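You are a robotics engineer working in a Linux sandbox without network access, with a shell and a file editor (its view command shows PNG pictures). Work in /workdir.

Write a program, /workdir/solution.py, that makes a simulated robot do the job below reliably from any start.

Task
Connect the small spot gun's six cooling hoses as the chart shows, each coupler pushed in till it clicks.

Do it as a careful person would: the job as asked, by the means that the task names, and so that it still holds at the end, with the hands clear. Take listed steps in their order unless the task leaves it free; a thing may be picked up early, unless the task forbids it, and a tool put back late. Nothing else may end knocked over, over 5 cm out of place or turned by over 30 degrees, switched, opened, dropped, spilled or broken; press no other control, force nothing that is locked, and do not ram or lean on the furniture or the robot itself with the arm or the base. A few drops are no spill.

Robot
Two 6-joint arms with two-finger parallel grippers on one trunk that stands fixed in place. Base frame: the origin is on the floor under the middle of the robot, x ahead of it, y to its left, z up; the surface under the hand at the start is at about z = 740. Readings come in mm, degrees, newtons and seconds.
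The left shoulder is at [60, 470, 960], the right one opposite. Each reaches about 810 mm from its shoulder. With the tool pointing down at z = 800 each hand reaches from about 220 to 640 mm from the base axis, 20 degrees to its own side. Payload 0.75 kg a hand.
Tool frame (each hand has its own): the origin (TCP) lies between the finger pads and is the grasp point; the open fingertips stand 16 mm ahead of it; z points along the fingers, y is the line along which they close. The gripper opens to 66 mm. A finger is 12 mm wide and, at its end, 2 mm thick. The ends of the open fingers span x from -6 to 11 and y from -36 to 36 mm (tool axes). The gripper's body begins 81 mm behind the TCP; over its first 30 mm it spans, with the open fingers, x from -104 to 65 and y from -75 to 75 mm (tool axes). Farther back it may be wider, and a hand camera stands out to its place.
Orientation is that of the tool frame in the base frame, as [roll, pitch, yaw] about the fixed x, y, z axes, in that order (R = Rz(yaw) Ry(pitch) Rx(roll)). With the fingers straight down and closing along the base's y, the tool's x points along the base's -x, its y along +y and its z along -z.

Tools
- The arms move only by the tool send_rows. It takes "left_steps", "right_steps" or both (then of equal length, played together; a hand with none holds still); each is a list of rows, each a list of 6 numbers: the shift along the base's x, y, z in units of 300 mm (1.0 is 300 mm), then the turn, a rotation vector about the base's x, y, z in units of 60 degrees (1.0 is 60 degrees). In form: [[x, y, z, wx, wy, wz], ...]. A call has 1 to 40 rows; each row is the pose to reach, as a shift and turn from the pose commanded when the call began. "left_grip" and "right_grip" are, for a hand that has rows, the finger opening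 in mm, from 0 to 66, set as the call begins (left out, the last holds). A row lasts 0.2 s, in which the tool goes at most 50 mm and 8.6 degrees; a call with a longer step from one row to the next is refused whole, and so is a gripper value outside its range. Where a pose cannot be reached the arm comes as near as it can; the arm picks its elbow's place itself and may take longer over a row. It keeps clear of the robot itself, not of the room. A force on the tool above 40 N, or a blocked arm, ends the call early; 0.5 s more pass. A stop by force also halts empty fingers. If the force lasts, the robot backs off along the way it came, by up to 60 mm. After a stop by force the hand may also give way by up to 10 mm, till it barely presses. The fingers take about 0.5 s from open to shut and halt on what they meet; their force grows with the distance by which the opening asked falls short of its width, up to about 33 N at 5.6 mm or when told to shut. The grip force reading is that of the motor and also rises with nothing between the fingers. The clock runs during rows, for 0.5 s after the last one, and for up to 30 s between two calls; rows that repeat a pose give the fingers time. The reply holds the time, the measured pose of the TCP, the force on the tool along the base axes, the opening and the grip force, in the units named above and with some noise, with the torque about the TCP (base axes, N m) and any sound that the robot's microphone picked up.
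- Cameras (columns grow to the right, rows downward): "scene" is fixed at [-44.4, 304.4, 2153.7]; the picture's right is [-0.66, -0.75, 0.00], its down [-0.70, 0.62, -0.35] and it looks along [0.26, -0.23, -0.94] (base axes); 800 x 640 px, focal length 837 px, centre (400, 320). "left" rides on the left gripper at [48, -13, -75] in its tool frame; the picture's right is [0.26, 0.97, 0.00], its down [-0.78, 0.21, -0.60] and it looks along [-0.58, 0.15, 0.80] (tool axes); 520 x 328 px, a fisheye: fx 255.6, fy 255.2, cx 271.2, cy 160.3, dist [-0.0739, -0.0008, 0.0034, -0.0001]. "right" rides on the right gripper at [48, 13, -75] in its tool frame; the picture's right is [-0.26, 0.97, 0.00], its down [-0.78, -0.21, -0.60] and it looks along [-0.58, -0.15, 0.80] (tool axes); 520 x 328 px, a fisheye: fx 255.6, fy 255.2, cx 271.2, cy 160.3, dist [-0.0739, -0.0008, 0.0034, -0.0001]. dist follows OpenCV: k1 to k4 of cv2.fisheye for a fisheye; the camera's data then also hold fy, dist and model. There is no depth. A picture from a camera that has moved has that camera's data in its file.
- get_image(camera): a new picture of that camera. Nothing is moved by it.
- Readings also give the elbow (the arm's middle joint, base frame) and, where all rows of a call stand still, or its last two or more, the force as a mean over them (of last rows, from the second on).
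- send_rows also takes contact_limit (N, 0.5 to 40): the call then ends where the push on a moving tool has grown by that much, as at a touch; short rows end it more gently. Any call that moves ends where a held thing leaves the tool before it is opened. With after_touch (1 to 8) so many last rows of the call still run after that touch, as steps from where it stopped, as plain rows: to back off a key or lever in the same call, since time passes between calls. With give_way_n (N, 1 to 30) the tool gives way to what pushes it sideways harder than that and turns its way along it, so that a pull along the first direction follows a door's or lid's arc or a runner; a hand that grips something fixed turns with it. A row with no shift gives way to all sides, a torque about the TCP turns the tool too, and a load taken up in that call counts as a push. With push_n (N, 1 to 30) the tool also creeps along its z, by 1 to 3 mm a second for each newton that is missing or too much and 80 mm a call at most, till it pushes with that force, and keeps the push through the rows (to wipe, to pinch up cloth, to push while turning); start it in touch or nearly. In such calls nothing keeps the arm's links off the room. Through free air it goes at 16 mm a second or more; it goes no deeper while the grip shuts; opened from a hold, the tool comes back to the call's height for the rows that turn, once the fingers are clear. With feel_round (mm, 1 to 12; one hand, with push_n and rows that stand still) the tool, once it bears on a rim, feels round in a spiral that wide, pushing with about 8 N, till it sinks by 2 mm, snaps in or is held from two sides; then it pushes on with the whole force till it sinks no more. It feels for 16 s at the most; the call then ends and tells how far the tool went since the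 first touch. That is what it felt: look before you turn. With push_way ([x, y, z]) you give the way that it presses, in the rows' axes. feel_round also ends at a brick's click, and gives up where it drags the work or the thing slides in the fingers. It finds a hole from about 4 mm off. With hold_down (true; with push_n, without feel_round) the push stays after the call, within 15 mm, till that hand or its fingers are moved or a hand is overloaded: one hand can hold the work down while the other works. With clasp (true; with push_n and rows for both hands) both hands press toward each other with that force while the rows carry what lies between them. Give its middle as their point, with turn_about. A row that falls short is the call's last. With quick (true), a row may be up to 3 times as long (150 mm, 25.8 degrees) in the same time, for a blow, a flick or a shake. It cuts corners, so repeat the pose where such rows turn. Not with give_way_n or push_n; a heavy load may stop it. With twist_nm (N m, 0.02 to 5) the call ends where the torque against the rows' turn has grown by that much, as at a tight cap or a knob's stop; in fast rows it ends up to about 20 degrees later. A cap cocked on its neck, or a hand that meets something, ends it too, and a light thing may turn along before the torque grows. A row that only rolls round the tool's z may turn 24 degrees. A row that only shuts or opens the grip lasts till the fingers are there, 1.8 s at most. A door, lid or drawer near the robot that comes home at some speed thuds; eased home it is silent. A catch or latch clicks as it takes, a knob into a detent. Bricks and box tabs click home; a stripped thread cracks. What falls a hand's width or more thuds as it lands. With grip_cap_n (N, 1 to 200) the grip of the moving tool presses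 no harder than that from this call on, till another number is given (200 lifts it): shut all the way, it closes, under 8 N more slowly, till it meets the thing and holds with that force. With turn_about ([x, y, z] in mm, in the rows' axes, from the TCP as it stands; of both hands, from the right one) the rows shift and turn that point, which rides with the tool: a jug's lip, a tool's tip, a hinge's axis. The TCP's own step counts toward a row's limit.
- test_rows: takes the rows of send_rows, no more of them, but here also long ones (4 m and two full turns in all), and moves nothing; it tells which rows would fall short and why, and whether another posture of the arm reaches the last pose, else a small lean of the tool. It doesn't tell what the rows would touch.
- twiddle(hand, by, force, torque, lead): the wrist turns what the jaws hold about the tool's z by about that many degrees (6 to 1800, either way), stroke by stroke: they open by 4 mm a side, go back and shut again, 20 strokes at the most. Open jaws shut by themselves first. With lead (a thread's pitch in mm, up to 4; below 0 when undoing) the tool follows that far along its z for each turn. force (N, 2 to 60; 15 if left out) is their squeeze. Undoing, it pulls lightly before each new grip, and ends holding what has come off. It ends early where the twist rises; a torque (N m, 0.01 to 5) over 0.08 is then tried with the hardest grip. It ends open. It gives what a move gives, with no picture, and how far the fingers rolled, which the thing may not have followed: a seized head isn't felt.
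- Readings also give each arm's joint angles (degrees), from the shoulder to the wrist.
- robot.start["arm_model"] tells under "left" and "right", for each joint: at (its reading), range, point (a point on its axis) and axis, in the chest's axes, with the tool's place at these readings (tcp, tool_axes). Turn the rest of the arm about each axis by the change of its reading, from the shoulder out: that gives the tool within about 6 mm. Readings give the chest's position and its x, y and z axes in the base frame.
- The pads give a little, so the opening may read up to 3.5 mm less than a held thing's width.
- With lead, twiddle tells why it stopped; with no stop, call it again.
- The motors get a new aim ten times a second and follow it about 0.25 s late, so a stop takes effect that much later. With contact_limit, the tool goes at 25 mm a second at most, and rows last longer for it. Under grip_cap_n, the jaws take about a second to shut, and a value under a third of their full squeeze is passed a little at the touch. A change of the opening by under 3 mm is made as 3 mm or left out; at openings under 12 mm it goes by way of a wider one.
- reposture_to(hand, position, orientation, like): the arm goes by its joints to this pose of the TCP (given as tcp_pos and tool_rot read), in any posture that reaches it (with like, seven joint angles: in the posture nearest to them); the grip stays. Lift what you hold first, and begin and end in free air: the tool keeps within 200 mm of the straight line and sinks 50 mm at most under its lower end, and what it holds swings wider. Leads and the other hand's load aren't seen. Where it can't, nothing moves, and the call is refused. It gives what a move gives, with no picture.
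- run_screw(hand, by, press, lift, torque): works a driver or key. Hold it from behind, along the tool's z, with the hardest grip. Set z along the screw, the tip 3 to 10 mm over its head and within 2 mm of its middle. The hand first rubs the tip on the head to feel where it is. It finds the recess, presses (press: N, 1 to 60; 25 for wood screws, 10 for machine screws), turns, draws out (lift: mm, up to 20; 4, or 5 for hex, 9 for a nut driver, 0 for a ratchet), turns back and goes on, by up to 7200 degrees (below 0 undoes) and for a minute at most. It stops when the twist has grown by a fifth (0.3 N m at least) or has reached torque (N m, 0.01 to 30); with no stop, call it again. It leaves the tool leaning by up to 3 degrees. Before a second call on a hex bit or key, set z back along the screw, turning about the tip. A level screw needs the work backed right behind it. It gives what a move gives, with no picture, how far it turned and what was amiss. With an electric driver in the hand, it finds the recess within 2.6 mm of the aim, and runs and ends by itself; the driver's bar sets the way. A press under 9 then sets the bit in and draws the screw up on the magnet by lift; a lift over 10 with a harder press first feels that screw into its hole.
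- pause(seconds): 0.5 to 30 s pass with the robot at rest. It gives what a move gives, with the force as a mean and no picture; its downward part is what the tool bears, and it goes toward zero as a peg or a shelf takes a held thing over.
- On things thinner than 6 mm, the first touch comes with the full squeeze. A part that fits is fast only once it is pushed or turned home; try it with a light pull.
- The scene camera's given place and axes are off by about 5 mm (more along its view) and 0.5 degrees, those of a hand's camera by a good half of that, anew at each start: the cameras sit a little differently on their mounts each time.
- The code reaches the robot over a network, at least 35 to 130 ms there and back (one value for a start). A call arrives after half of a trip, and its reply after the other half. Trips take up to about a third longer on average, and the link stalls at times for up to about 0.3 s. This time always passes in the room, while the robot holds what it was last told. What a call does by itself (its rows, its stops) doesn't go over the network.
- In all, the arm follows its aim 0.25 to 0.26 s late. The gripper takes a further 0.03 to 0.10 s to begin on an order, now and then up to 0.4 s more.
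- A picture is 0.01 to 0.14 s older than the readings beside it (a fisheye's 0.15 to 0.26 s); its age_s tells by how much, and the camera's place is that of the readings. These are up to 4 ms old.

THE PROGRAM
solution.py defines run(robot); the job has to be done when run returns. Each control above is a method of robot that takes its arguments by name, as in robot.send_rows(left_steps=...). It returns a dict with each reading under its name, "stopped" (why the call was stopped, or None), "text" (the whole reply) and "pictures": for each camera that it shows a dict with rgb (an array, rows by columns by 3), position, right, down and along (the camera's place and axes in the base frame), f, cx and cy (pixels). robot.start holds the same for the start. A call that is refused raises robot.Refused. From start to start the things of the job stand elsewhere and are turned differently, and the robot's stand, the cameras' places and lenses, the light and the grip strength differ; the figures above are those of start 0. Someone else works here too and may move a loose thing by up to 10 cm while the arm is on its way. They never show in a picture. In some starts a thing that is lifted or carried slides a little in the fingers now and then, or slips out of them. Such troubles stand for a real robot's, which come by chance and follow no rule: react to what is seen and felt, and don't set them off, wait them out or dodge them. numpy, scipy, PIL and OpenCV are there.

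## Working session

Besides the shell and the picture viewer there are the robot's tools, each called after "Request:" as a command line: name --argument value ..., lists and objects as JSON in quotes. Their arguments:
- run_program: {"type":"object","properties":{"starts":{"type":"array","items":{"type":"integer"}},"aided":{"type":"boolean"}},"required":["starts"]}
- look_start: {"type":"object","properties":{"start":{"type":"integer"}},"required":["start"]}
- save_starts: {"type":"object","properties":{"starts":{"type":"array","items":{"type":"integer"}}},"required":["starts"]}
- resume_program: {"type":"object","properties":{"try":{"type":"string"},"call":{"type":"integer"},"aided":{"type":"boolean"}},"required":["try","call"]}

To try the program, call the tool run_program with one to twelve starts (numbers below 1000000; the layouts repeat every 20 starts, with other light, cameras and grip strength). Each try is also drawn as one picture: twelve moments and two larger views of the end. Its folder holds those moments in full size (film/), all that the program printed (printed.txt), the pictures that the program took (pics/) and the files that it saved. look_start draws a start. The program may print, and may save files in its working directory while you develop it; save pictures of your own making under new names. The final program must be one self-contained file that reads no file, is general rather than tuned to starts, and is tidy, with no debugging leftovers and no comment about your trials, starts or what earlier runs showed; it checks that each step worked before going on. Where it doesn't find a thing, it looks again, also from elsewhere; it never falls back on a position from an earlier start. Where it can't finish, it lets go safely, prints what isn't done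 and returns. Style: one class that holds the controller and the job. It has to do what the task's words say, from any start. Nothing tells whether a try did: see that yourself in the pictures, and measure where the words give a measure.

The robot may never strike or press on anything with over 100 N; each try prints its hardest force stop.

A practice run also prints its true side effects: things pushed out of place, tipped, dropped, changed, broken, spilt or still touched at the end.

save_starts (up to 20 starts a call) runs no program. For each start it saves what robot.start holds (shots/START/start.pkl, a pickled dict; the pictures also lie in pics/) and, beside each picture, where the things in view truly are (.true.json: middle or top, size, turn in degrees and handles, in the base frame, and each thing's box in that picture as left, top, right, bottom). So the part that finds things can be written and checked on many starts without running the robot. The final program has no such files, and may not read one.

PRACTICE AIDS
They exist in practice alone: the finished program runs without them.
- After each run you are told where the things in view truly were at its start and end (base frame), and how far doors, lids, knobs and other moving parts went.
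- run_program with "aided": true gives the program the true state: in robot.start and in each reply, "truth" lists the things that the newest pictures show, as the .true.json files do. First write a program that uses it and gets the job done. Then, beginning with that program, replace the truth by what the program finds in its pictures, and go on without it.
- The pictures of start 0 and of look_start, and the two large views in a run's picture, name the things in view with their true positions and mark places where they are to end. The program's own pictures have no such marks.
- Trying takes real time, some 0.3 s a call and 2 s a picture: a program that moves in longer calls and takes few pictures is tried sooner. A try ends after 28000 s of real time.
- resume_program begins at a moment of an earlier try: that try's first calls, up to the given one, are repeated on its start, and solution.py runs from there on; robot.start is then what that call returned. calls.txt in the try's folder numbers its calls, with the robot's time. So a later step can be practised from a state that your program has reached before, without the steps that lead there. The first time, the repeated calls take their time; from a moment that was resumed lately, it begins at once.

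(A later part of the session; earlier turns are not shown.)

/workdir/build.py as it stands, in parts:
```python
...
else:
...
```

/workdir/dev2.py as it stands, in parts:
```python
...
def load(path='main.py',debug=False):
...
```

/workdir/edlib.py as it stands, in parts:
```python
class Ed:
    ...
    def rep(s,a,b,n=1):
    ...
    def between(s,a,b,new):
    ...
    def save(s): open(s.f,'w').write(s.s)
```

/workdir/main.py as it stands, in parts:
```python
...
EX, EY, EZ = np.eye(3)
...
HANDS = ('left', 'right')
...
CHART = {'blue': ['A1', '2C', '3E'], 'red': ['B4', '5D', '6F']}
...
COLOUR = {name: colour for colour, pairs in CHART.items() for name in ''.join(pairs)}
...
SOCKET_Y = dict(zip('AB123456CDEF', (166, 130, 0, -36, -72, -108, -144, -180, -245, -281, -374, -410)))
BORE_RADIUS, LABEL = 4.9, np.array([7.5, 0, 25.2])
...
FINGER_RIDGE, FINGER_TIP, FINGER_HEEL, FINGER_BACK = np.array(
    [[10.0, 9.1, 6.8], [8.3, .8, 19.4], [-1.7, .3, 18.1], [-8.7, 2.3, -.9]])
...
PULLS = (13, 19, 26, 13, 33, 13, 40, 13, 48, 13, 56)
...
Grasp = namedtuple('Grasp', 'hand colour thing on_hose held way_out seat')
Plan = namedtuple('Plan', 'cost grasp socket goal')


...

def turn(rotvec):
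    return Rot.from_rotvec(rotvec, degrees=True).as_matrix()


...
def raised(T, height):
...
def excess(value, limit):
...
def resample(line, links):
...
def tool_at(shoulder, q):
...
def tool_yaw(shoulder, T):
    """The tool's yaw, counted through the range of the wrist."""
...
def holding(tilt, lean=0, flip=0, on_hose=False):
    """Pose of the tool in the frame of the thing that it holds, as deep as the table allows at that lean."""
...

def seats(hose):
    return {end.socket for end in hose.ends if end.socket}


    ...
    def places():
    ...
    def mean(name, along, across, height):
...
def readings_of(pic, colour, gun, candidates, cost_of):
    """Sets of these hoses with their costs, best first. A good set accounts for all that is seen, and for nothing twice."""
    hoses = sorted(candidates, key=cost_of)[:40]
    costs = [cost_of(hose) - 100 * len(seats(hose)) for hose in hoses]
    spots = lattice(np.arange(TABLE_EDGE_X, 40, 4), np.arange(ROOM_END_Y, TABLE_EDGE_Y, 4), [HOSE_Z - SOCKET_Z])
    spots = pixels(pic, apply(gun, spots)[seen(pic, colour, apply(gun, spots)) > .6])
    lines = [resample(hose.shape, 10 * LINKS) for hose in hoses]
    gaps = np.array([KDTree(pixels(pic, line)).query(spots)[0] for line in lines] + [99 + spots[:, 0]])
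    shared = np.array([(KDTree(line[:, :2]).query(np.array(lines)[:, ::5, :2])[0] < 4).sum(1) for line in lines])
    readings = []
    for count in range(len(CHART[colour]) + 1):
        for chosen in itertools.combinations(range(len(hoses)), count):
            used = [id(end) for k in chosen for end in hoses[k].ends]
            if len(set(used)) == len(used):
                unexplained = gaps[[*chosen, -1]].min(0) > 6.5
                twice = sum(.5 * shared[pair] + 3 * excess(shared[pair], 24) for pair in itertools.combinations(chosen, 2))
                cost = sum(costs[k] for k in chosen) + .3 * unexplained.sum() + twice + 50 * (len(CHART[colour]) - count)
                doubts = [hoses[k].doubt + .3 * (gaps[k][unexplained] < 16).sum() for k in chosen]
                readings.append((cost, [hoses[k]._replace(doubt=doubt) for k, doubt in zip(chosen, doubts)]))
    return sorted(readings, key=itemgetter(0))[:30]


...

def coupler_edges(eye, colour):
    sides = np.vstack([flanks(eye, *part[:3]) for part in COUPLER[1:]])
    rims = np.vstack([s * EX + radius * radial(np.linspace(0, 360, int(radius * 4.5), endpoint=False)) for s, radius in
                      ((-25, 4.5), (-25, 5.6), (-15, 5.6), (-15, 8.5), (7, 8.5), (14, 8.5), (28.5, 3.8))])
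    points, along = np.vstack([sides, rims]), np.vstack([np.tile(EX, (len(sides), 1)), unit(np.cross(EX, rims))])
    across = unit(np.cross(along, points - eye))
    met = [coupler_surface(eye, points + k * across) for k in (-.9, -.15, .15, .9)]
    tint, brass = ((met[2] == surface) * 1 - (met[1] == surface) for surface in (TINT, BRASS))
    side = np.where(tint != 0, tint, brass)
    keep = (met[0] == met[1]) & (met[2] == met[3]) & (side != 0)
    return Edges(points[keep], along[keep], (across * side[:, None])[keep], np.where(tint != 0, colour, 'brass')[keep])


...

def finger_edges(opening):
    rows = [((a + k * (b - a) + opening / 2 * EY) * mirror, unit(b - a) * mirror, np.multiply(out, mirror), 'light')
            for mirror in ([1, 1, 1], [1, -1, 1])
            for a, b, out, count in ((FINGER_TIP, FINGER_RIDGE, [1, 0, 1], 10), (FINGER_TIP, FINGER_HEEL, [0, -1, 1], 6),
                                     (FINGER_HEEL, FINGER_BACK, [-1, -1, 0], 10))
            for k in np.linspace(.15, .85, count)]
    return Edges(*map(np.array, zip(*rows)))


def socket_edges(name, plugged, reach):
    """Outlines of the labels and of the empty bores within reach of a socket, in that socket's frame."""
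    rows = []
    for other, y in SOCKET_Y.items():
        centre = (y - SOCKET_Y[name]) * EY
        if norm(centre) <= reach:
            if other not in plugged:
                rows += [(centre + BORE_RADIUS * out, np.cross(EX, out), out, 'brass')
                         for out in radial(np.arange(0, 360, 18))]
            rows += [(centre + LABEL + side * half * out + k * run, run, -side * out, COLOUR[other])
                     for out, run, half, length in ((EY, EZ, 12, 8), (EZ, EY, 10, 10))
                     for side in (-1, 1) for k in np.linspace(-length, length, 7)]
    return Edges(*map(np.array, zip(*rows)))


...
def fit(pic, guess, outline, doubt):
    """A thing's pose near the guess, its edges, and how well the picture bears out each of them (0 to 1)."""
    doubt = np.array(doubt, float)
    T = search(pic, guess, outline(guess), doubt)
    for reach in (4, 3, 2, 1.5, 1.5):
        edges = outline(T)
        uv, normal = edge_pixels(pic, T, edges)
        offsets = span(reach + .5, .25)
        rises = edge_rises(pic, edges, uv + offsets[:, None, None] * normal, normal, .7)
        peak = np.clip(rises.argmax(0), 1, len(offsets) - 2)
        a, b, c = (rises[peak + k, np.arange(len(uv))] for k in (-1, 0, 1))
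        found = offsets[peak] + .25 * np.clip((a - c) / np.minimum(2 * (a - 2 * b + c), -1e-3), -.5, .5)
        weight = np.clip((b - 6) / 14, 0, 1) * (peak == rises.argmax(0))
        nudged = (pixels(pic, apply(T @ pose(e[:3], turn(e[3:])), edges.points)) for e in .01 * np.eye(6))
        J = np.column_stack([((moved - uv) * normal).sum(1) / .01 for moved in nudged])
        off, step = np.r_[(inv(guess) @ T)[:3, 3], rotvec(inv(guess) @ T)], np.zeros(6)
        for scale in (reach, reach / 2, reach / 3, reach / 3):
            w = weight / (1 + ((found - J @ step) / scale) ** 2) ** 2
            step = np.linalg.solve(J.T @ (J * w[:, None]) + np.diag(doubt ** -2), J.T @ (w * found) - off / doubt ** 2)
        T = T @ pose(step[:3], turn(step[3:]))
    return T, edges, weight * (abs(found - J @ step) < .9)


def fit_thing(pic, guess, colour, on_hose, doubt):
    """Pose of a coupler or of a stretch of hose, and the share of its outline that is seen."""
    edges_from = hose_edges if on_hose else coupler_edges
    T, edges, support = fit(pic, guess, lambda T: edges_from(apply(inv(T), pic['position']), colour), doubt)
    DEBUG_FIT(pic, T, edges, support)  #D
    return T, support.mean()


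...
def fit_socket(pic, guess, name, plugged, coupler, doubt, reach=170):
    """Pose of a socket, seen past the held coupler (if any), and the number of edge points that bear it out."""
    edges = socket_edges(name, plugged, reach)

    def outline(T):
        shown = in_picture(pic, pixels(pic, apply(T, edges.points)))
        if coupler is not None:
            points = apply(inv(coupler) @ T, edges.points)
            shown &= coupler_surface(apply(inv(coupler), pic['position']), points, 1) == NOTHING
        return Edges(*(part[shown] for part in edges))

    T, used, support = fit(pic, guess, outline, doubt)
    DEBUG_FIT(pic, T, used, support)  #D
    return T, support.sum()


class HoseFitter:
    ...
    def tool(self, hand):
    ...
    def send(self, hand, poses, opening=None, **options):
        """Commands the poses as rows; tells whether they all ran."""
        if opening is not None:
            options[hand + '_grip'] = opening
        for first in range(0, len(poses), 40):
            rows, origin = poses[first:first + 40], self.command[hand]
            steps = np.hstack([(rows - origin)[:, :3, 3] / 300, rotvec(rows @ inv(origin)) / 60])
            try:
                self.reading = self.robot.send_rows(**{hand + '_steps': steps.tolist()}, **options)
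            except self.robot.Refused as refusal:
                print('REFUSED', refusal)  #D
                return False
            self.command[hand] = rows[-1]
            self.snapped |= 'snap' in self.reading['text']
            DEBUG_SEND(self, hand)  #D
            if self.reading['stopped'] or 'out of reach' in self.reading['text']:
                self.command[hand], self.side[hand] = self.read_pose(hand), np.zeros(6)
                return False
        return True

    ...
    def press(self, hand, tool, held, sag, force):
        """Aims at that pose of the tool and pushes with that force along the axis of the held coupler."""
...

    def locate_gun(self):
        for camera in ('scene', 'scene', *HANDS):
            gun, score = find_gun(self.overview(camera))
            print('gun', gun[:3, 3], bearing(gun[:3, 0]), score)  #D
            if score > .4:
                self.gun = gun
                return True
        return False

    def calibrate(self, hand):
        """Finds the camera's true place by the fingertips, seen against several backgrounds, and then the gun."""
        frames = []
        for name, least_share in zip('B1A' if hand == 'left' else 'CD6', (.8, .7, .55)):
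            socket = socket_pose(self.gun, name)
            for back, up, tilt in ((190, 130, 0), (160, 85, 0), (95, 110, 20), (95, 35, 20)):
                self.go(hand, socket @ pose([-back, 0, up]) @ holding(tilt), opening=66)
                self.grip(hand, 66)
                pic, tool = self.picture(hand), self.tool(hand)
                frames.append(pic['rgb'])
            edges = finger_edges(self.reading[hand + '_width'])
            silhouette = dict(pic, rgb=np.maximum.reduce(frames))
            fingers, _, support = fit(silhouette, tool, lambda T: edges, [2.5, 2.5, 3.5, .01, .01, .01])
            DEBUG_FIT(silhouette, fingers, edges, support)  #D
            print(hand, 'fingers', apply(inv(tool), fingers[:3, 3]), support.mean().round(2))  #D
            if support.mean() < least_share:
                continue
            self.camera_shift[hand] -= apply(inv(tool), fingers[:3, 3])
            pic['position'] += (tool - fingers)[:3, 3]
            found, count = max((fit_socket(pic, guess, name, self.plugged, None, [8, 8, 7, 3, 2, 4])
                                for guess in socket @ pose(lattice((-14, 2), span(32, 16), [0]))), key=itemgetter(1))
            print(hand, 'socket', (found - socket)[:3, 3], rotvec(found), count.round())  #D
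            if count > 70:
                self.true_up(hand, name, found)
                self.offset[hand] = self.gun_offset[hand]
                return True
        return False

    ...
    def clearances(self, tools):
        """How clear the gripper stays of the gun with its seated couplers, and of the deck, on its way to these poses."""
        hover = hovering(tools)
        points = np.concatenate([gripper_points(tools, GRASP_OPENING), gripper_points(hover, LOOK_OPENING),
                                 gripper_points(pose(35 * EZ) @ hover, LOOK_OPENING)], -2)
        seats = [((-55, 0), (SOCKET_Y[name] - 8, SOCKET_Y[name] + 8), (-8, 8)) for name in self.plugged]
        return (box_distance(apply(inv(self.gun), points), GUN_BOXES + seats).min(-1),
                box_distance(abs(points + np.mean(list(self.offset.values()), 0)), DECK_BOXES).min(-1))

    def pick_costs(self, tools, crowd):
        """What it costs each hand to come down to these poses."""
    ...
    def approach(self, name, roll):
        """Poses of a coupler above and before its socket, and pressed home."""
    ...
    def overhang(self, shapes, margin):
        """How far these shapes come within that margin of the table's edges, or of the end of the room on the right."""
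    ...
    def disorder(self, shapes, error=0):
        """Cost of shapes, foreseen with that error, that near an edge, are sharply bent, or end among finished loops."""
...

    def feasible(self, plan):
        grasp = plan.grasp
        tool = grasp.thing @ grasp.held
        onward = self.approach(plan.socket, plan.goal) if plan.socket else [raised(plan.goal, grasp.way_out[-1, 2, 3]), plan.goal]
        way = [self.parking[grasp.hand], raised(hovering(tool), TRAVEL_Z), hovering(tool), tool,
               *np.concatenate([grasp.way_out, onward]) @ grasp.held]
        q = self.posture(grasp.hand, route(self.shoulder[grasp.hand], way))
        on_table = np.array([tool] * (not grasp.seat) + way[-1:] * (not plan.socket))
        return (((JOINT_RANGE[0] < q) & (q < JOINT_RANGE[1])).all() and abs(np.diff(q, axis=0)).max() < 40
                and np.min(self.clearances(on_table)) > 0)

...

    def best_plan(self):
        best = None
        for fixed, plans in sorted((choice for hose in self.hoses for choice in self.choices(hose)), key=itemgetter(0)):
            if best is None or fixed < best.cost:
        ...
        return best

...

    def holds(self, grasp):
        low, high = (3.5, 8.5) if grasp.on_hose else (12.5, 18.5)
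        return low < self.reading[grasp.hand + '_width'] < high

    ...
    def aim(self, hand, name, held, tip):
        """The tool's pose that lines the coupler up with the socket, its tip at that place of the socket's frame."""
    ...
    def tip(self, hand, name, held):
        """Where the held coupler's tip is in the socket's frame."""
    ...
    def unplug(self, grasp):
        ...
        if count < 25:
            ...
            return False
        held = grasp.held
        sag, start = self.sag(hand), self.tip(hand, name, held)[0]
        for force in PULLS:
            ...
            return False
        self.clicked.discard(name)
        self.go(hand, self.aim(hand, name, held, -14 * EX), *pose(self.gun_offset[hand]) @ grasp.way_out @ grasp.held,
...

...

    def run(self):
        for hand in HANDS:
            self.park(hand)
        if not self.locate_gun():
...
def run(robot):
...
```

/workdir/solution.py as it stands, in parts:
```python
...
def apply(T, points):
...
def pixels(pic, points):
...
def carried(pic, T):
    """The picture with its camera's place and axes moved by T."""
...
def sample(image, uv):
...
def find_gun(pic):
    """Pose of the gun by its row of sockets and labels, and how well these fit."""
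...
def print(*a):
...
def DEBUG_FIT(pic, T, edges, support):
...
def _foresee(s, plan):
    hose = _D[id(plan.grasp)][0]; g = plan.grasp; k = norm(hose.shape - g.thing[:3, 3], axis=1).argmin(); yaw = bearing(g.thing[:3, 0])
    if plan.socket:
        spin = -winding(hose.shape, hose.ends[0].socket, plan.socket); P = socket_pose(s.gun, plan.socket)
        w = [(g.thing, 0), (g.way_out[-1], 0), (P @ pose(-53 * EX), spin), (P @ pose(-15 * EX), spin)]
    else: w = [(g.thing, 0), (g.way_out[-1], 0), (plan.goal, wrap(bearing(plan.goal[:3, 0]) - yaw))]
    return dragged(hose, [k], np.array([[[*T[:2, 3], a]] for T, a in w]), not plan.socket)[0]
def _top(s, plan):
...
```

```bash
cd /workdir && python3 build.py final && wc -l solution.py && awk 'length > 120 {print FILENAME": "FNR": "length}' solution.py | wc -l && awk 'length > 120 {print FNR": "length": "$0}' solution.py; python3 -m pyflakes solution.py 2>&1 | head; ls; cat edlib.py; ls shots | head -50; cat start0/pics/000_scene.json | head -40
```

```text
1560 solution.py
24
159: 122:     return reduce(np.minimum, (reduce(np.maximum, (np.maximum(low - c, c - high) for c, (low, high) in zip(columns, box)))
315: 124:             load = pulls @ (goal - places()).reshape(count, 6, 1) + (clamps * (turned - state) - state @ springs)[..., None]
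473: 121:     """The likeliest courses of a hose from one of its ends, as a tree of places; the last is the best at full length."""
545: 121:     """A hose is the likelier for lying or sitting where a known hose did, and for joining the sockets that it should."""
553: 124:     """Sets of these hoses with their costs, best first. A good set accounts for all that is seen, and for nothing twice."""
567: 123:                 twice = sum(.5 * shared[pair] + 3 * excess(shared[pair], 24) for pair in itertools.combinations(chosen, 2))
568: 121:                 cost = sum(costs[k] for k in chosen) + .3 * unexplained.sum() + twice + 50 * (len(CHART[colour]) - count)
700: 121:             for a, b, out, count in ((FINGER_TIP, FINGER_RIDGE, [1, 0, 1], 10), (FINGER_TIP, FINGER_HEEL, [0, -1, 1], 6),
882: 121:         return self.send(hand, tool_at(self.shoulder[hand], np.array(aims + aims[-1:] * (1 + (len(aims) > 3)))), opening)
1009: 122:         """How clear the gripper stays of the gun with its seated couplers, and of the deck, on its way to these poses."""
1085: 121:         """Cost of shapes, foreseen with that error, that near an edge, are sharply bent, or end among finished loops."""
1123: 124:         """What it costs each hand to go on from these poses of the tool and to lay down at the goals, after these turns."""
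1124: 125:         spins = np.stack([tool_yaw(self.shoulder[hand], goals) - tool_yaw(self.shoulder[hand], tools) for hand in HANDS], -1)
1141: 122:         beside = sum((KDTree(resample(near.shape, 100)).query(shapes)[0] < 14).sum(1) * (1 + (near.colour == hose.colour))
1143: 122:         results = 1.5 * after + 200 * (after > .85 * before) + .5 * beside + .05 * abs(pulls - 15) + self.disorder(shapes)
1153: 122:         """Where a hose can be taken: its nodes, their poses, the tool's poses by grip, and the costs by grip and hand."""
1215: 124:         layings = self.pick_costs(goals @ holding(20), crowd) + .15 * misses[:, None] + 8 * self.rng.random((len(spots), 2))
1230: 122:         costs = .5 * self.pick_costs(goals @ holding(20), crowd).diagonal(0, 1, 2) + self.overhang(far_ends, 90) + efforts
1241: 130:         onward = self.approach(plan.socket, plan.goal) if plan.socket else [raised(plan.goal, grasp.way_out[-1, 2, 3]), plan.goal]
1257: 121:         delay = np.interp(-apply(inv(self.gun), hose.shape)[:, 0], (0, 45, 130, 300), (0, 100, 170, 205)).mean() + burden
1333: 123:         """Goes over the thing till it lies between the fingers, and finds it with the hand's camera: its pose, or None."""
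1393: 124:         socket, count = fit_socket(pic, self.socket(hand, name), name, self.plugged, coupler, [doubt] * 3 + [doubt / 4] * 3)
1446: 121:         """Takes fresh holds of a coupler that sticks in its socket and pushes again; tells whether it is still there."""
1476: 127:             if not self.press(hand, self.aim(hand, name, held, (self.tip(hand, name, held)[0] - 2.5) * EX), held, sag, -force):
python3.13: No module named pyflakes
B.pkl
Gs.pkl
__pycache__
ba.py
ba2.py
build.py
crop.py
dbg.py
dbg.txt
debug_tail.py
dev.py
dev2.py
e50.py
e51.py
e52.py
e53.py
e60.py
e61.py
e62.py
e63.py
e64.py
e65.py
e66.py
ed1.py
ed2.py
ed3.py
edlib.py
fr.py
fr2.py
fr3.py
geo.py
hosecases.pkl
kin.py
main.py
main_023.py
main_024.py
main_025.py
main_026.py
main_031.py
main_034.py
main_035.py
main_043.py
main_045.py
main_v1.py
main_v2.py
main_v3.py
main_v4.py
main_v5pre.py
mont.py
obs.pkl
pics
plan_test.py
plot.py
rt.py
runs
rv.py
scene.py
sdbg.py
shots
sim1.py
sim2.py
sim3.py
simdraw.py
sol_018.py
sol_022.py
sol_dev.py
solution.py
start0
summ.py
t1.py
t10.py
t11.py
t12.py
t13.py
t14.py
t15.py
t16.py
t17.py
t18.py
t19.py
t2.py
t20.py
t21.py
t22.py
t23.py
t24.py
t25.py
t26.py
t27.py
t28.py
t29.py
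t3.py
t30.py
t31.py
t32.py
t33.py
t34.py
t35.py
t36.py
t37.py
t38.py
t39.py
t4.py
t40.py
t41.py
t42.py
t43.py
t44.py
t45.py
t46.py
t47.py
t48.py
t49.py
t5.py
t50.py
t51.py
t52.py
t53.py
t54.py
t55.py
t56.py
t57.py
t6.py
t7.py
t8.py
t9.py
tmp
tp.py
tt.py
v
vis.py
class Ed:
    def __init__(s,f): s.f=f; s.s=open(f).read()
    def rep(s,a,b,n=1):
        assert s.s.count(a)==n,(s.s.count(a),a); s.s=s.s.replace(a,b)
    def between(s,a,b,new):
        assert s.s.count(a)==1,(s.s.count(a),a)
        i=s.s.index(a); j=s.s.index(b,i); s.s=s.s[:i]+new+s.s[j:]
    def save(s): open(s.f,'w').write(s.s)
0
1
10
11
12
13
14
15
16
17
18
19
2
3
332
333
334
335
336
337
338
339
340
341
342
343
344
355
356
358
376
396
4
416
436
5
500
501
502
503
504
505
506
507
508
509
510
511
512
513
{"position": [-44.4, 304.4, 2153.7], "right": [-0.6601, -0.7512, 0.0], "down": [-0.7041, 0.6186, -0.3488], "along": [0.262, -0.2302, -0.9372], "f": 836.8, "cx": 400.0, "cy": 320.0, "age_s": 0.026}
```

View /workdir/start0/pics/000_scene.png

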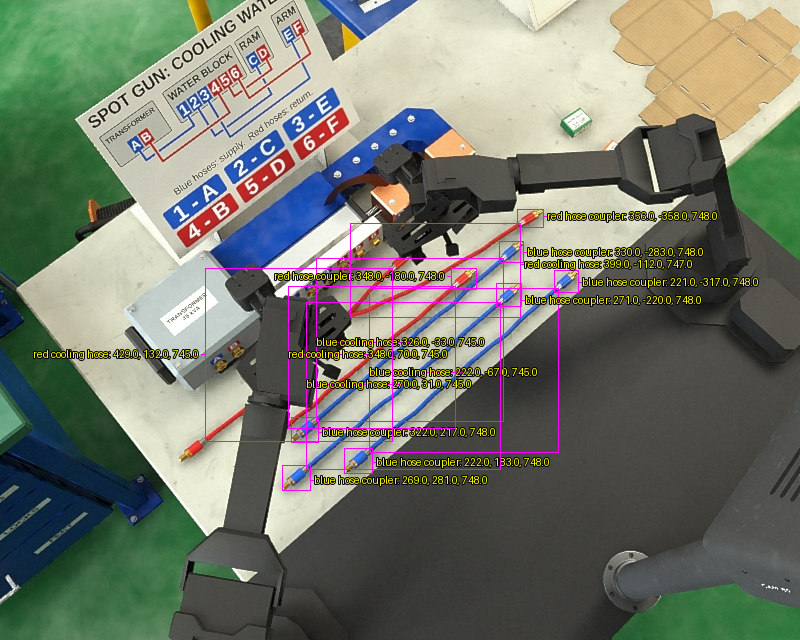

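```bash
cd /workdir && cat > t60.py <<'EOF'
import pickle, numpy as np, cv2, sys
import solution as S
tiles=[]
starts=list(range(20))+list(range(500,520))
for st in starts:
    s=pickle.load(open('shots/%d/start.pkl'%st,'rb')); p=S.carried(s['pictures']['scene'],np.eye(4))
    # rough gun place by brass sockets
    gun,score=S.find_gun(p)
    ys=np.arange(260,-420,-2.5); 
    # plane of the chart: leaning board behind the gun
    us=np.arange(330,-40,-2.5)
    P=np.array([[[200+.45*u,y,u] for y in ys] for u in us],float)
    o=S.sample(p['rgb'],S.pixels(p,S.apply(gun,P.reshape(-1,3)))).reshape(len(us),len(ys),3)[...,::-1].copy()
    cv2.putText(o,str(st),(2,14),0,.5,(0,255,255),2); tiles.append(o)
rows=[np.hstack(tiles[i:i+5]) for i in range(0,len(tiles),5)]
cv2.imwrite('v/charts.png',np.vstack(rows))
EOF
python3 t60.py
```

```text
(no output)
```

View /workdir/v/charts.png

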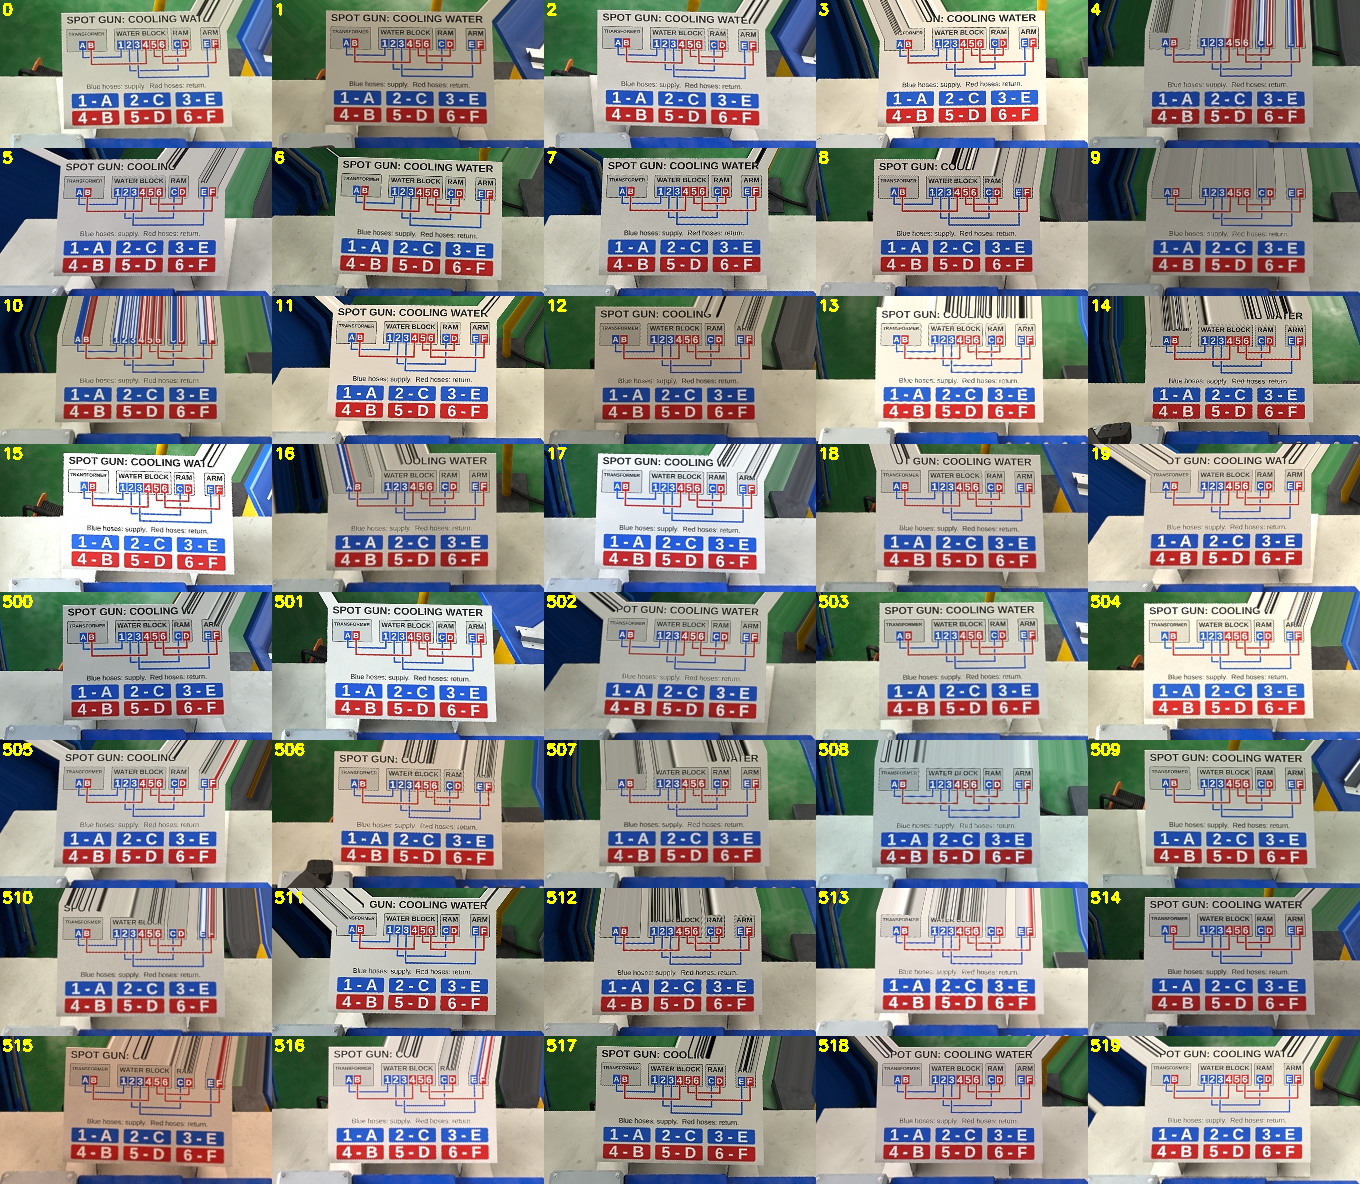

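```bash
cd /workdir && cat > e70.py <<'EOF'
from edlib import Ed
e=Ed('main.py')
e.rep('''    return reduce(np.minimum, (reduce(np.maximum, (np.maximum(low - c, c - high) for c, (low, high) in zip(columns, box)))
                               for box in boxes))
''','''
    def outside(box):
        return reduce(np.maximum, (np.maximum(low - c, c - high) for c, (low, high) in zip(columns, box)))

    return reduce(np.minimum, map(outside, boxes))
''')
e.rep('''            load = pulls @ (goal - places()).reshape(count, 6, 1) + (clamps * (turned - state) - state @ springs)[..., None]
''','''            torques = clamps * (turned - state) - state @ springs
            load = pulls @ (goal - places()).reshape(count, 6, 1) + torques[..., None]
''')
e.rep('"""The likeliest courses of a hose from one of its ends, as a tree of places; the last is the best at full length."""',
      '"""The likeliest courses of a hose from one end, as a tree of places; the last is the best at full length."""')
e.rep('"""A hose is the likelier for lying or sitting where a known hose did, and for joining the sockets that it should."""',
      '"""A hose is the likelier for lying or sitting where a known hose did, and for joining the right sockets."""')
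e.rep('"""Sets of these hoses with their costs, best first. A good set accounts for all that is seen, and for nothing twice."""',
      '"""Sets of these hoses with their costs, best first. A good set explains all that is seen, and nothing twice."""')
e.rep('''    readings = []
    for count in range(len(CHART[colour]) + 1):
''','''    overlaps, wanted, readings = .5 * shared + 3 * excess(shared, 24), len(CHART[colour]), []
    for count in range(wanted + 1):
''')
e.rep('''twice = sum(.5 * shared[pair] + 3 * excess(shared[pair], 24) for pair in itertools.combinations(chosen, 2))''',
      '''twice = sum(overlaps[pair] for pair in itertools.combinations(chosen, 2))''')
e.rep('''50 * (len(CHART[colour]) - count)''','''50 * (wanted - count)''')
e.rep('''            for a, b, out, count in ((FINGER_TIP, FINGER_RIDGE, [1, 0, 1], 10), (FINGER_TIP, FINGER_HEEL, [0, -1, 1], 6),
''','''            for a, b, out, count in ((FINGER_TIP, FINGER_RIDGE, [1, 0, 1], 10),
                                     (FINGER_TIP, FINGER_HEEL, [0, -1, 1], 6),
''')
e.rep('''        return self.send(hand, tool_at(self.shoulder[hand], np.array(aims + aims[-1:] * (1 + (len(aims) > 3)))), opening)
''','''        settling = aims[-1:] * (2 if len(aims) > 3 else 1)
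        return self.send(hand, tool_at(self.shoulder[hand], np.array(aims + settling)), opening)
''')
e.rep('"""How clear the gripper stays of the gun with its seated couplers, and of the deck, on its way to these poses."""',
      '"""How clear the gripper stays of the gun and its couplers, and of the deck, on its way to these poses."""')
e.rep('''        seats = [((-55, 0), (SOCKET_Y[name] - 8''','''        couplers = [((-55, 0), (SOCKET_Y[name] - 8''')
e.rep('GUN_BOXES + seats)','GUN_BOXES + couplers)')
e.rep('"""Cost of shapes, foreseen with that error, that near an edge, are sharply bent, or end among finished loops."""',
      '"""Cost of shapes, foreseen with that error, that near an edge, bend sharply or end among finished loops."""')
e.rep('''        """What it costs each hand to go on from these poses of the tool and to lay down at the goals, after these turns."""
        spins = np.stack([tool_yaw(self.shoulder[hand], goals) - tool_yaw(self.shoulder[hand], tools) for hand in HANDS], -1)
''','''        """What it costs each hand to go from these poses of the tool to the goals, making these turns."""
        spins = np.stack([tool_yaw(at, goals) - tool_yaw(at, tools) for at in self.shoulder.values()], -1)
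''')
e.rep('''        beside = sum((KDTree(resample(near.shape, 100)).query(shapes)[0] < 14).sum(1) * (1 + (near.colour == hose.colour))
                     for near in others)
        results = 1.5 * after + 200 * (after > .85 * before) + .5 * beside + .05 * abs(pulls - 15) + self.disorder(shapes)
''','''        beside = sum((KDTree(resample(near.shape, 100)).query(shapes)[0] < 14).sum(1)
                     * (2 if near.colour == hose.colour else 1) for near in others)
        results = (1.5 * after + 200 * (after > .85 * before) + .5 * beside + .05 * abs(pulls - 15)
                   + self.disorder(shapes))
''')
e.rep('''"""Where a hose can be taken: its nodes, their poses, the tool's poses by grip, and the costs by grip and hand."""''',
      '''"""Where a hose can be taken: nodes, their poses, the tool's poses by grip, and costs by grip and hand."""''')
e.rep('''        layings = self.pick_costs(goals @ holding(20), crowd) + .15 * misses[:, None] + 8 * self.rng.random((len(spots), 2))
''','''        chance = self.rng.random((len(spots), len(HANDS)))
        layings = self.pick_costs(goals @ holding(20), crowd) + .15 * misses[:, None] + 8 * chance
''')
e.rep('''        costs = .5 * self.pick_costs(goals @ holding(20), crowd).diagonal(0, 1, 2) + self.overhang(far_ends, 90) + efforts
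''','''        layings = self.pick_costs(goals @ holding(20), crowd).diagonal(0, 1, 2)
        costs = .5 * layings + self.overhang(far_ends, 90) + efforts
''')
e.rep('''    def feasible(self, plan):
        grasp = plan.grasp
''','''    def feasible(self, plan):
        """Whether the arm can follow the whole way, and takes hold and lets go clear of the gun and the deck."""
        grasp = plan.grasp
''')
e.rep('''        onward = self.approach(plan.socket, plan.goal) if plan.socket else [raised(plan.goal, grasp.way_out[-1, 2, 3]), plan.goal]
''','''        if plan.socket:
            onward = self.approach(plan.socket, plan.goal)
        else:
            onward = [raised(plan.goal, grasp.way_out[-1, 2, 3]), plan.goal]
''')
e.rep('''        delay = np.interp(-apply(inv(self.gun), hose.shape)[:, 0], (0, 45, 130, 300), (0, 100, 170, 205)).mean() + burden
''','''        from_gun = -apply(inv(self.gun), hose.shape)[:, 0]
        delay = np.interp(from_gun, (0, 45, 130, 300), (0, 100, 170, 205)).mean() + burden
''')
e.rep('''"""Goes over the thing till it lies between the fingers, and finds it with the hand's camera: its pose, or None."""''',
      '''"""Goes over the thing till it lies between the fingers; returns its pose as the hand sees it, or None."""''')
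e.rep('''        socket, count = fit_socket(pic, self.socket(hand, name), name, self.plugged, coupler, [doubt] * 3 + [doubt / 4] * 3)
''','''        errors = [doubt] * 3 + [doubt / 4] * 3
        socket, count = fit_socket(pic, self.socket(hand, name), name, self.plugged, coupler, errors)
''')
e.rep('"""Takes fresh holds of a coupler that sticks in its socket and pushes again; tells whether it is still there."""',
      '"""Takes fresh holds of a coupler that sticks in its socket and pushes again; tells if it is still there."""')
e.between('''        held = grasp.held
        sag, start = self.sag(hand), self.tip(hand, name, held)[0]''','''        self.clicked.discard(name)''','''        held, tip = grasp.held, partial(self.tip, hand, name, grasp.held)
        sag, start = self.sag(hand), tip()[0]
        for force in PULLS:
            if not self.press(hand, self.aim(hand, name, held, (tip()[0] - 2.5) * EX), held, sag, -force):
                sag = np.zeros(6)
            print('   pull', force, tip(), self.reading[hand + '_ft_force'], self.reading[hand + '_width'], 'STOP' * bool(self.reading['stopped']))  #D
            if tip()[0] < start - 12:
                break
        self.press(hand, self.tool(hand), held, sag, 0)
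        if not self.holds(grasp) or tip()[0] > start - 10:
            return False
''')
e.rep('''            except self.robot.Refused as refusal:
                print('REFUSED', refusal)  #D
''','''            except self.robot.Refused:
                print('REFUSED', __import__('sys').exc_info()[1])  #D
''')
e.rep('''def seats(hose):
''','''def seats(hose):
    """The names of the sockets that a hose sits in."""
''')
e.rep('''def coupler_edges(eye, colour):
''','''def coupler_edges(eye, colour):
    """The edges of a coupler's tinted and brass parts that can be seen from eye (the coupler's frame)."""
''')
e.rep('''def finger_edges(opening):
''','''def finger_edges(opening):
    """The outlines of the fingers' ends in the tool's frame."""
''')
e.rep('''    def best_plan(self):
''','''    def best_plan(self):
        """The cheapest feasible plan for any hose, or None."""
''')
e.rep('''    def run(self):
''','''    def run(self):
        """Looks, plans and makes one move at a time, till all hoses are seen to be in or nothing more can be done."""
''')
e.rep('''    def holds(self, grasp):
''','''    def holds(self, grasp):
        """Whether the fingers stand as far apart as that thing is thick."""
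''')
e.rep('''    def locate_gun(self):
''','''    def locate_gun(self):
        """Seeks the gun with the scene camera, and then with the hands' cameras; tells whether it was found."""
''')
e.rep('''Plan = namedtuple('Plan', 'cost grasp socket goal')
''','''Plan = namedtuple('Plan', 'cost grasp socket goal')  # goal: the coupler's roll at the socket, or where to lay down
''')
e.save()
EOF
python3 e70.py && python3 build.py final && awk 'length > 120 {print FNR": "length": "$0}' solution.py
cat > lint.py <<'EOF'
import ast,sys,builtins,collections
src=open('solution.py').read(); t=ast.parse(src)
loads=collections.Counter(n.id for n in ast.walk(t) if isinstance(n,ast.Name) and isinstance(n.ctx,ast.Load))
attrs=collections.Counter(n.attr for n in ast.walk(t) if isinstance(n,ast.Attribute) and isinstance(n.ctx,ast.Load))
top=set()
for n in t.body:
    if isinstance(n,(ast.FunctionDef,ast.ClassDef)): top.add(n.name)
    elif isinstance(n,ast.Assign):
        top|={x.id for tt in n.targets for x in ast.walk(tt) if isinstance(x,ast.Name)}
    elif isinstance(n,(ast.Import,ast.ImportFrom)): top|={(a.asname or a.name) for a in n.names}
print('unused top',[x for x in top if not loads[x]])
def funcs(node):
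    for n in node.body:
        if isinstance(n,ast.FunctionDef): yield n
        if isinstance(n,ast.ClassDef):
            for m in n.body:
                if isinstance(m,ast.FunctionDef):
                    if not attrs[m.name]: print('unused method',m.name)
                    yield m
for f in funcs(t):
    st={n.id for n in ast.walk(f) if isinstance(n,ast.Name) and isinstance(n.ctx,ast.Store)}|{a.arg for n in ast.walk(f) if isinstance(n,ast.arguments) for a in n.args+([n.vararg] if n.vararg else [])+([n.kwarg] if n.kwarg else [])}|{n.name for n in ast.walk(f) if isinstance(n,ast.FunctionDef) and n is not f}
    ld={n.id for n in ast.walk(f) if isinstance(n,ast.Name) and isinstance(n.ctx,ast.Load)}
    if st-ld-{'_'}: print(f.name,'unused',st-ld-{'_'})
    if st&top: print(f.name,'shadows',st&top)
    if ld-st-top-set(dir(builtins)): print(f.name,'UNDEFINED',ld-st-top-set(dir(builtins)))
stores={n.attr for n in ast.walk(t) if isinstance(n,ast.Attribute) and isinstance(n.ctx,ast.Store)}
print('attr never read',[a for a in stores if not attrs[a]])
EOF
python3 lint.py; grep -n "DEBUG\|#D\|print(" solution.py; cat plan_test.py
```

```text
unused top []
turn shadows {'rotvec'}
socket_edges shadows {'run'}
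fit_thing unused {'edges'}
fit_socket unused {'used'}
unused method __init__
go UNDEFINED {'opening', 'gain', 'stride'}
calibrate unused {'T'}
attr never read []
1554:            print('Nothing is connected: the gun was not found.')
1560:                print(f'Nothing is connected: the {hand} hand did not see the sockets.')
1578:        print('Not connected: ' + left if left else 'All six hoses are connected.')
# plan on saved states: plan_test.py RUN start/cycle ...
from dev2 import *
import time
m=load(debug=True); m._D['stdout']=True
for a in sys.argv[2:]:
    s,c=a.split('/'); st,H,pic=state(sys.argv[1],s,int(c),m); os.chdir('tmp')
    f=m.HoseFitter.__new__(m.HoseFitter); f.__dict__.update(st); f.clicked=set(f.clicked); f.hoses=H; f.reading={'t':0}
    f.parking={h:m.parking_pose(f.shoulder[h],pic['position']) for h in m.HANDS}
    f.picture=lambda cam:dict(pic)
    print(a); t=time.time(); f.survey(); t1=time.time(); p=f.best_plan(); print('  ->',m._desc(p),'%.1f %.1f'%(t1-t,time.time()-t1)); os.chdir('..')
```

```bash
cd /workdir && cat > e71.py <<'EOF'
from edlib import Ed
e=Ed('main.py')
e.rep('''def turn(rotvec):
    return Rot.from_rotvec(rotvec, degrees=True).as_matrix()''','''def turn(vector):
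    return Rot.from_rotvec(vector, degrees=True).as_matrix()''')
e.rep('''            rows += [(centre + LABEL + side * half * out + k * run, run, -side * out, COLOUR[other])
                     for out, run, half, length in''','''            rows += [(centre + LABEL + side * half * out + k * along, along, -side * out, COLOUR[other])
                     for out, along, half, length in''')
e.rep('''    T, edges, support = fit(pic, guess, lambda T: edges_from(apply(inv(T), pic['position']), colour), doubt)
    DEBUG_FIT(pic, T, edges, support)  #D
    return T, support.mean()
''','''    thing, support = fit(pic, guess, lambda T: edges_from(apply(inv(T), pic['position']), colour), doubt)
    return thing, support.mean()
''')
e.rep('''    T, used, support = fit(pic, guess, outline, doubt)
    DEBUG_FIT(pic, T, used, support)  #D
    return T, support.sum()
''','''    socket, support = fit(pic, guess, outline, doubt)
    return socket, support.sum()
''')
e.rep('''    """A thing's pose near the guess, its edges, and how well the picture bears out each of them (0 to 1)."""''',
      '''    """A thing's pose near the guess, and how well the picture bears out each point of its outline (0 to 1)."""''')
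e.rep('''    return T, edges, weight * (abs(found - J @ step) < .9)
''','''    DEBUG_FIT(pic, T, edges, weight * (abs(found - J @ step) < .9))  #D
    return T, weight * (abs(found - J @ step) < .9)
''')
e.rep('''            fingers, _, support = fit(silhouette, tool, lambda T: edges, [2.5, 2.5, 3.5, .01, .01, .01])
            DEBUG_FIT(silhouette, fingers, edges, support)  #D
''','''            fingers, support = fit(silhouette, tool, lambda _: edges, [2.5, 2.5, 3.5, .01, .01, .01])
''')
e.save()
EOF
python3 e71.py && python3 build.py final && python3 lint.py && grep -n "fit(" solution.py && cat dev2.py | head -30
python3 plan_test.py 045 136/3 136/12 136/20 147/10 147/18 130/15 561/9 145/1 > tmp/new.txt 2>&1
cp main.py main_new.py; cp main_045.py main.py; python3 plan_test.py 045 136/3 136/12 136/20 147/10 147/18 130/15 561/9 145/1 > tmp/old.txt 2>&1; cp main_new.py main.py; python3 build.py final
diff <(sed 's/ [0-9.]* [0-9.]*$//' tmp/old.txt) <(sed 's/ [0-9.]* [0-9.]*$//' tmp/new.txt) && echo same; grep -c option tmp/new.txt; grep -- '  ->' tmp/new.txt
```

```text
unused top ['run']
unused method __init__
go UNDEFINED {'opening', 'gain', 'stride'}
attr never read []
763:def fit(pic, guess, outline, doubt):
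789:    thing, support = fit(pic, guess, lambda T: edges_from(apply(inv(T), pic['position']), colour), doubt)
820:    socket, support = fit(pic, guess, outline, doubt)
966:            fingers, support = fit(silhouette, tool, lambda _: edges, [2.5, 2.5, 3.5, .01, .01, .01])
import re,glob,json,pickle,sys,os,types,numpy as np,cv2
def load(path='main.py',debug=False):
    m=types.ModuleType('m'); s=open('/workdir/'+path).read()
    if debug: s+=open('/workdir/debug_tail.py').read().replace('LIMIT','99').replace('FORCED','0').replace('RESUMED','None')
    else: s=''.join(l for l in s.splitlines(True) if not l.rstrip().endswith('#D'))
    sys.modules['m']=m; exec(compile(s,path,'exec'),m.__dict__); return m
def loadpic(f):
    d=json.load(open(f[:-4]+'.json')); d={k:(np.array(v,float) if isinstance(v,list) else v) for k,v in d.items()}
    d['rgb']=cv2.imread(f)[...,::-1].copy(); return d
def nums(s): return [float(x) for x in re.findall(r'-?\d+\.?\d*',s)]
def state(run,start,c,m):
    S=pickle.load(open('runs/%s_start%s/state%02d.pkl'%(run,start,c),'rb'))
    pic=dict(S['pic']); pic['rgb']=cv2.imdecode(S['png'],1)
    hoses=[m.Hose(*(h[0],h[1],[m.End(*e) for e in h[2]],h[3] if len(h)>3 else 0)[:len(m.Hose._fields)]) for h in S['hoses']]
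    return S['state'],hoses,pic
def events(d):
    "hand pictures with their debug lines"
    T=open(d+'/dbg.txt').read(); files=[f for f in sorted(glob.glob(d+'/pics/*.png')) if 'scene' not in f and '/000_' not in f]
    ev=[]
    for c in T.split('\n== ')[1:]:
        h=c.split('\n')[0]
        for l in c.split('\n'):
            if l.startswith(('  hover','  near','  sight','  lodged','  seat')): ev.append((int(h.split()[0]),h,l))
    return [(f,)+e for f,e in zip(files[len(files)-len(ev):],ev)]
same
30
  -> 307 right red (394,-122) yaw -71 end tilt 20 lean 0 -> ~ (278,-296) yaw -89 8.0 0.8
  -> 222 left blue (381,105) yaw 29 hose tilt 20 lean -12 -> ~ (375,107) yaw 86 4.6 1.2
  -> -47 left blue (271,31) yaw 87 hose tilt 0 lean 0 flip -> ~ (357,71) yaw 86 4.6 1.1
  -> 230 right blue (300,17) yaw 87 hose tilt 20 lean 0 -> ~ (296,-4) yaw 52 7.0 2.3
  -> -44 right red (214,-16) yaw 174 end tilt 20 lean -12 -> ~ (208,-117) yaw 176 7.1 1.0
  -> 243 left blue (304,381) yaw 84 end tilt 12 lean 0 -> A 0 4.3 1.1
  -> 182 left blue (318,166) yaw 87 end tilt 20 lean 0 -> 2 0 4.4 0.3
  -> 273 left blue (424,208) yaw 60 end tilt 20 lean -12 -> ~ (343,263) yaw 89 3.9 0.9
```

Request:
run_program --starts '[213]'

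```text
start 213: the program ran to its end; ended at 952 s after 571 calls; force stops 25, the hardest at 40 N; side effects: none; picture: runs/046_start213/film.png
truly, at the start (base frame, mm): blue cooling hose middle [267.0, 95.0, 747.0]; blue hose coupler middle [272.0, 344.0, 748.0], turned -5.0 degrees; blue hose coupler middle [302.0, -151.0, 749.0], turned -75.0 degrees; blue cooling hose middle [297.0, -6.0, 745.0]; blue hose coupler middle [307.0, 242.0, 748.0], turned 1.0 degrees; blue hose coupler middle [266.0, -253.0, 748.0], turned -5.0 degrees; blue cooling hose middle [359.0, -25.0, 745.0]; blue hose coupler middle [348.0, 225.0, 748.0], turned 3.0 degrees; blue hose coupler middle [369.0, -275.0, 748.0], turned 3.0 degrees; red cooling hose middle [495.0, 194.0, 745.0]; red hose coupler middle [466.0, 442.0, 748.0], turned 8.0 degrees; red hose coupler middle [526.0, -54.0, 748.0], turned -177.0 degrees; red cooling hose middle [512.0, -88.0, 746.0]; red hose coupler middle [488.0, 151.0, 749.0], turned -1.0 degrees; red hose coupler middle [435.0, -317.0, 748.0], turned 140.0 degrees; red cooling hose middle [458.0, 149.0, 748.0]
truly, at the end (base frame, mm): blue cooling hose middle [397.0, 222.0, 774.0]; blue hose coupler middle [522.0, 306.0, 802.0], turned 30.0 degrees; blue hose coupler middle [521.0, 140.0, 801.0], turned -178.0 degrees; blue cooling hose middle [408.0, -31.0, 782.0]; blue hose coupler middle [522.0, 104.0, 802.0], turned -88.0 degrees; blue hose coupler middle [522.0, -106.0, 802.0], turned -96.0 degrees; blue cooling hose middle [415.0, -75.0, 778.0]; blue hose coupler middle [521.0, 67.0, 802.0], turned 91.0 degrees; blue hose coupler middle [522.0, -235.0, 802.0], turned 91.0 degrees; red cooling hose middle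 [405.0, 153.0, 770.0]; red hose coupler middle [521.0, 270.0, 802.0], turned 86.0 degrees; red hose coupler middle [522.0, 32.0, 802.0], turned -93.0 degrees; red cooling hose middle [403.0, -156.0, 776.0]; red hose coupler middle [522.0, -40.0, 802.0], turned -90.0 degrees; red hose coupler middle [522.0, -271.0, 802.0], turned -90.0 degrees; red cooling hose middle [395.0, -74.0, 780.0]
All six hoses are connected.
```

View /workdir/runs/046_start213/film.png

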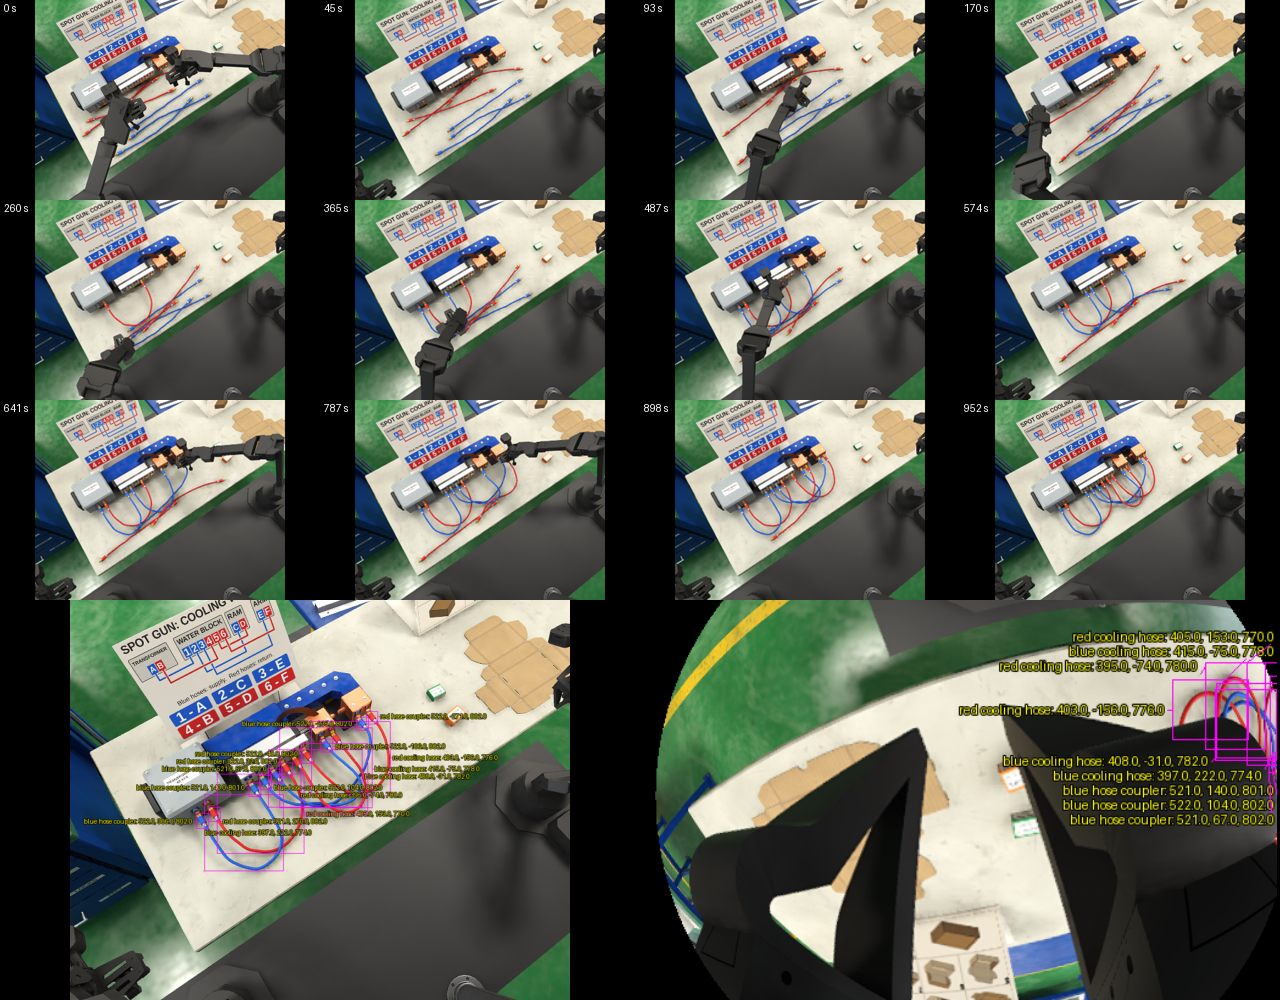

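```bash
cd /workdir && cp solution.py final_046.py && cp main.py main_046.py && ls runs/046_start213 runs/046_start213/film && tail -5 runs/046_start213/calls.txt && grep -c . runs/046_start213/calls.txt && grep -n "DEBUG\|#D" solution.py | wc -l
```

```text
runs/046_start213:
calls.txt
film
film.png
pics
printed.txt
solution.py

runs/046_start213/film:
00_0s.png
01_45s.png
02_93s.png
03_170s.png
04_260s.png
05_365s.png
06_487s.png
07_574s.png
08_641s.png
09_787s.png
10_898s.png
11_952s.png
567 942.8 s send_rows
568 943.9 s send_rows
569 945.5 s send_rows
570 951.6 s send_rows
571 951.7 s get_image
571
0
```

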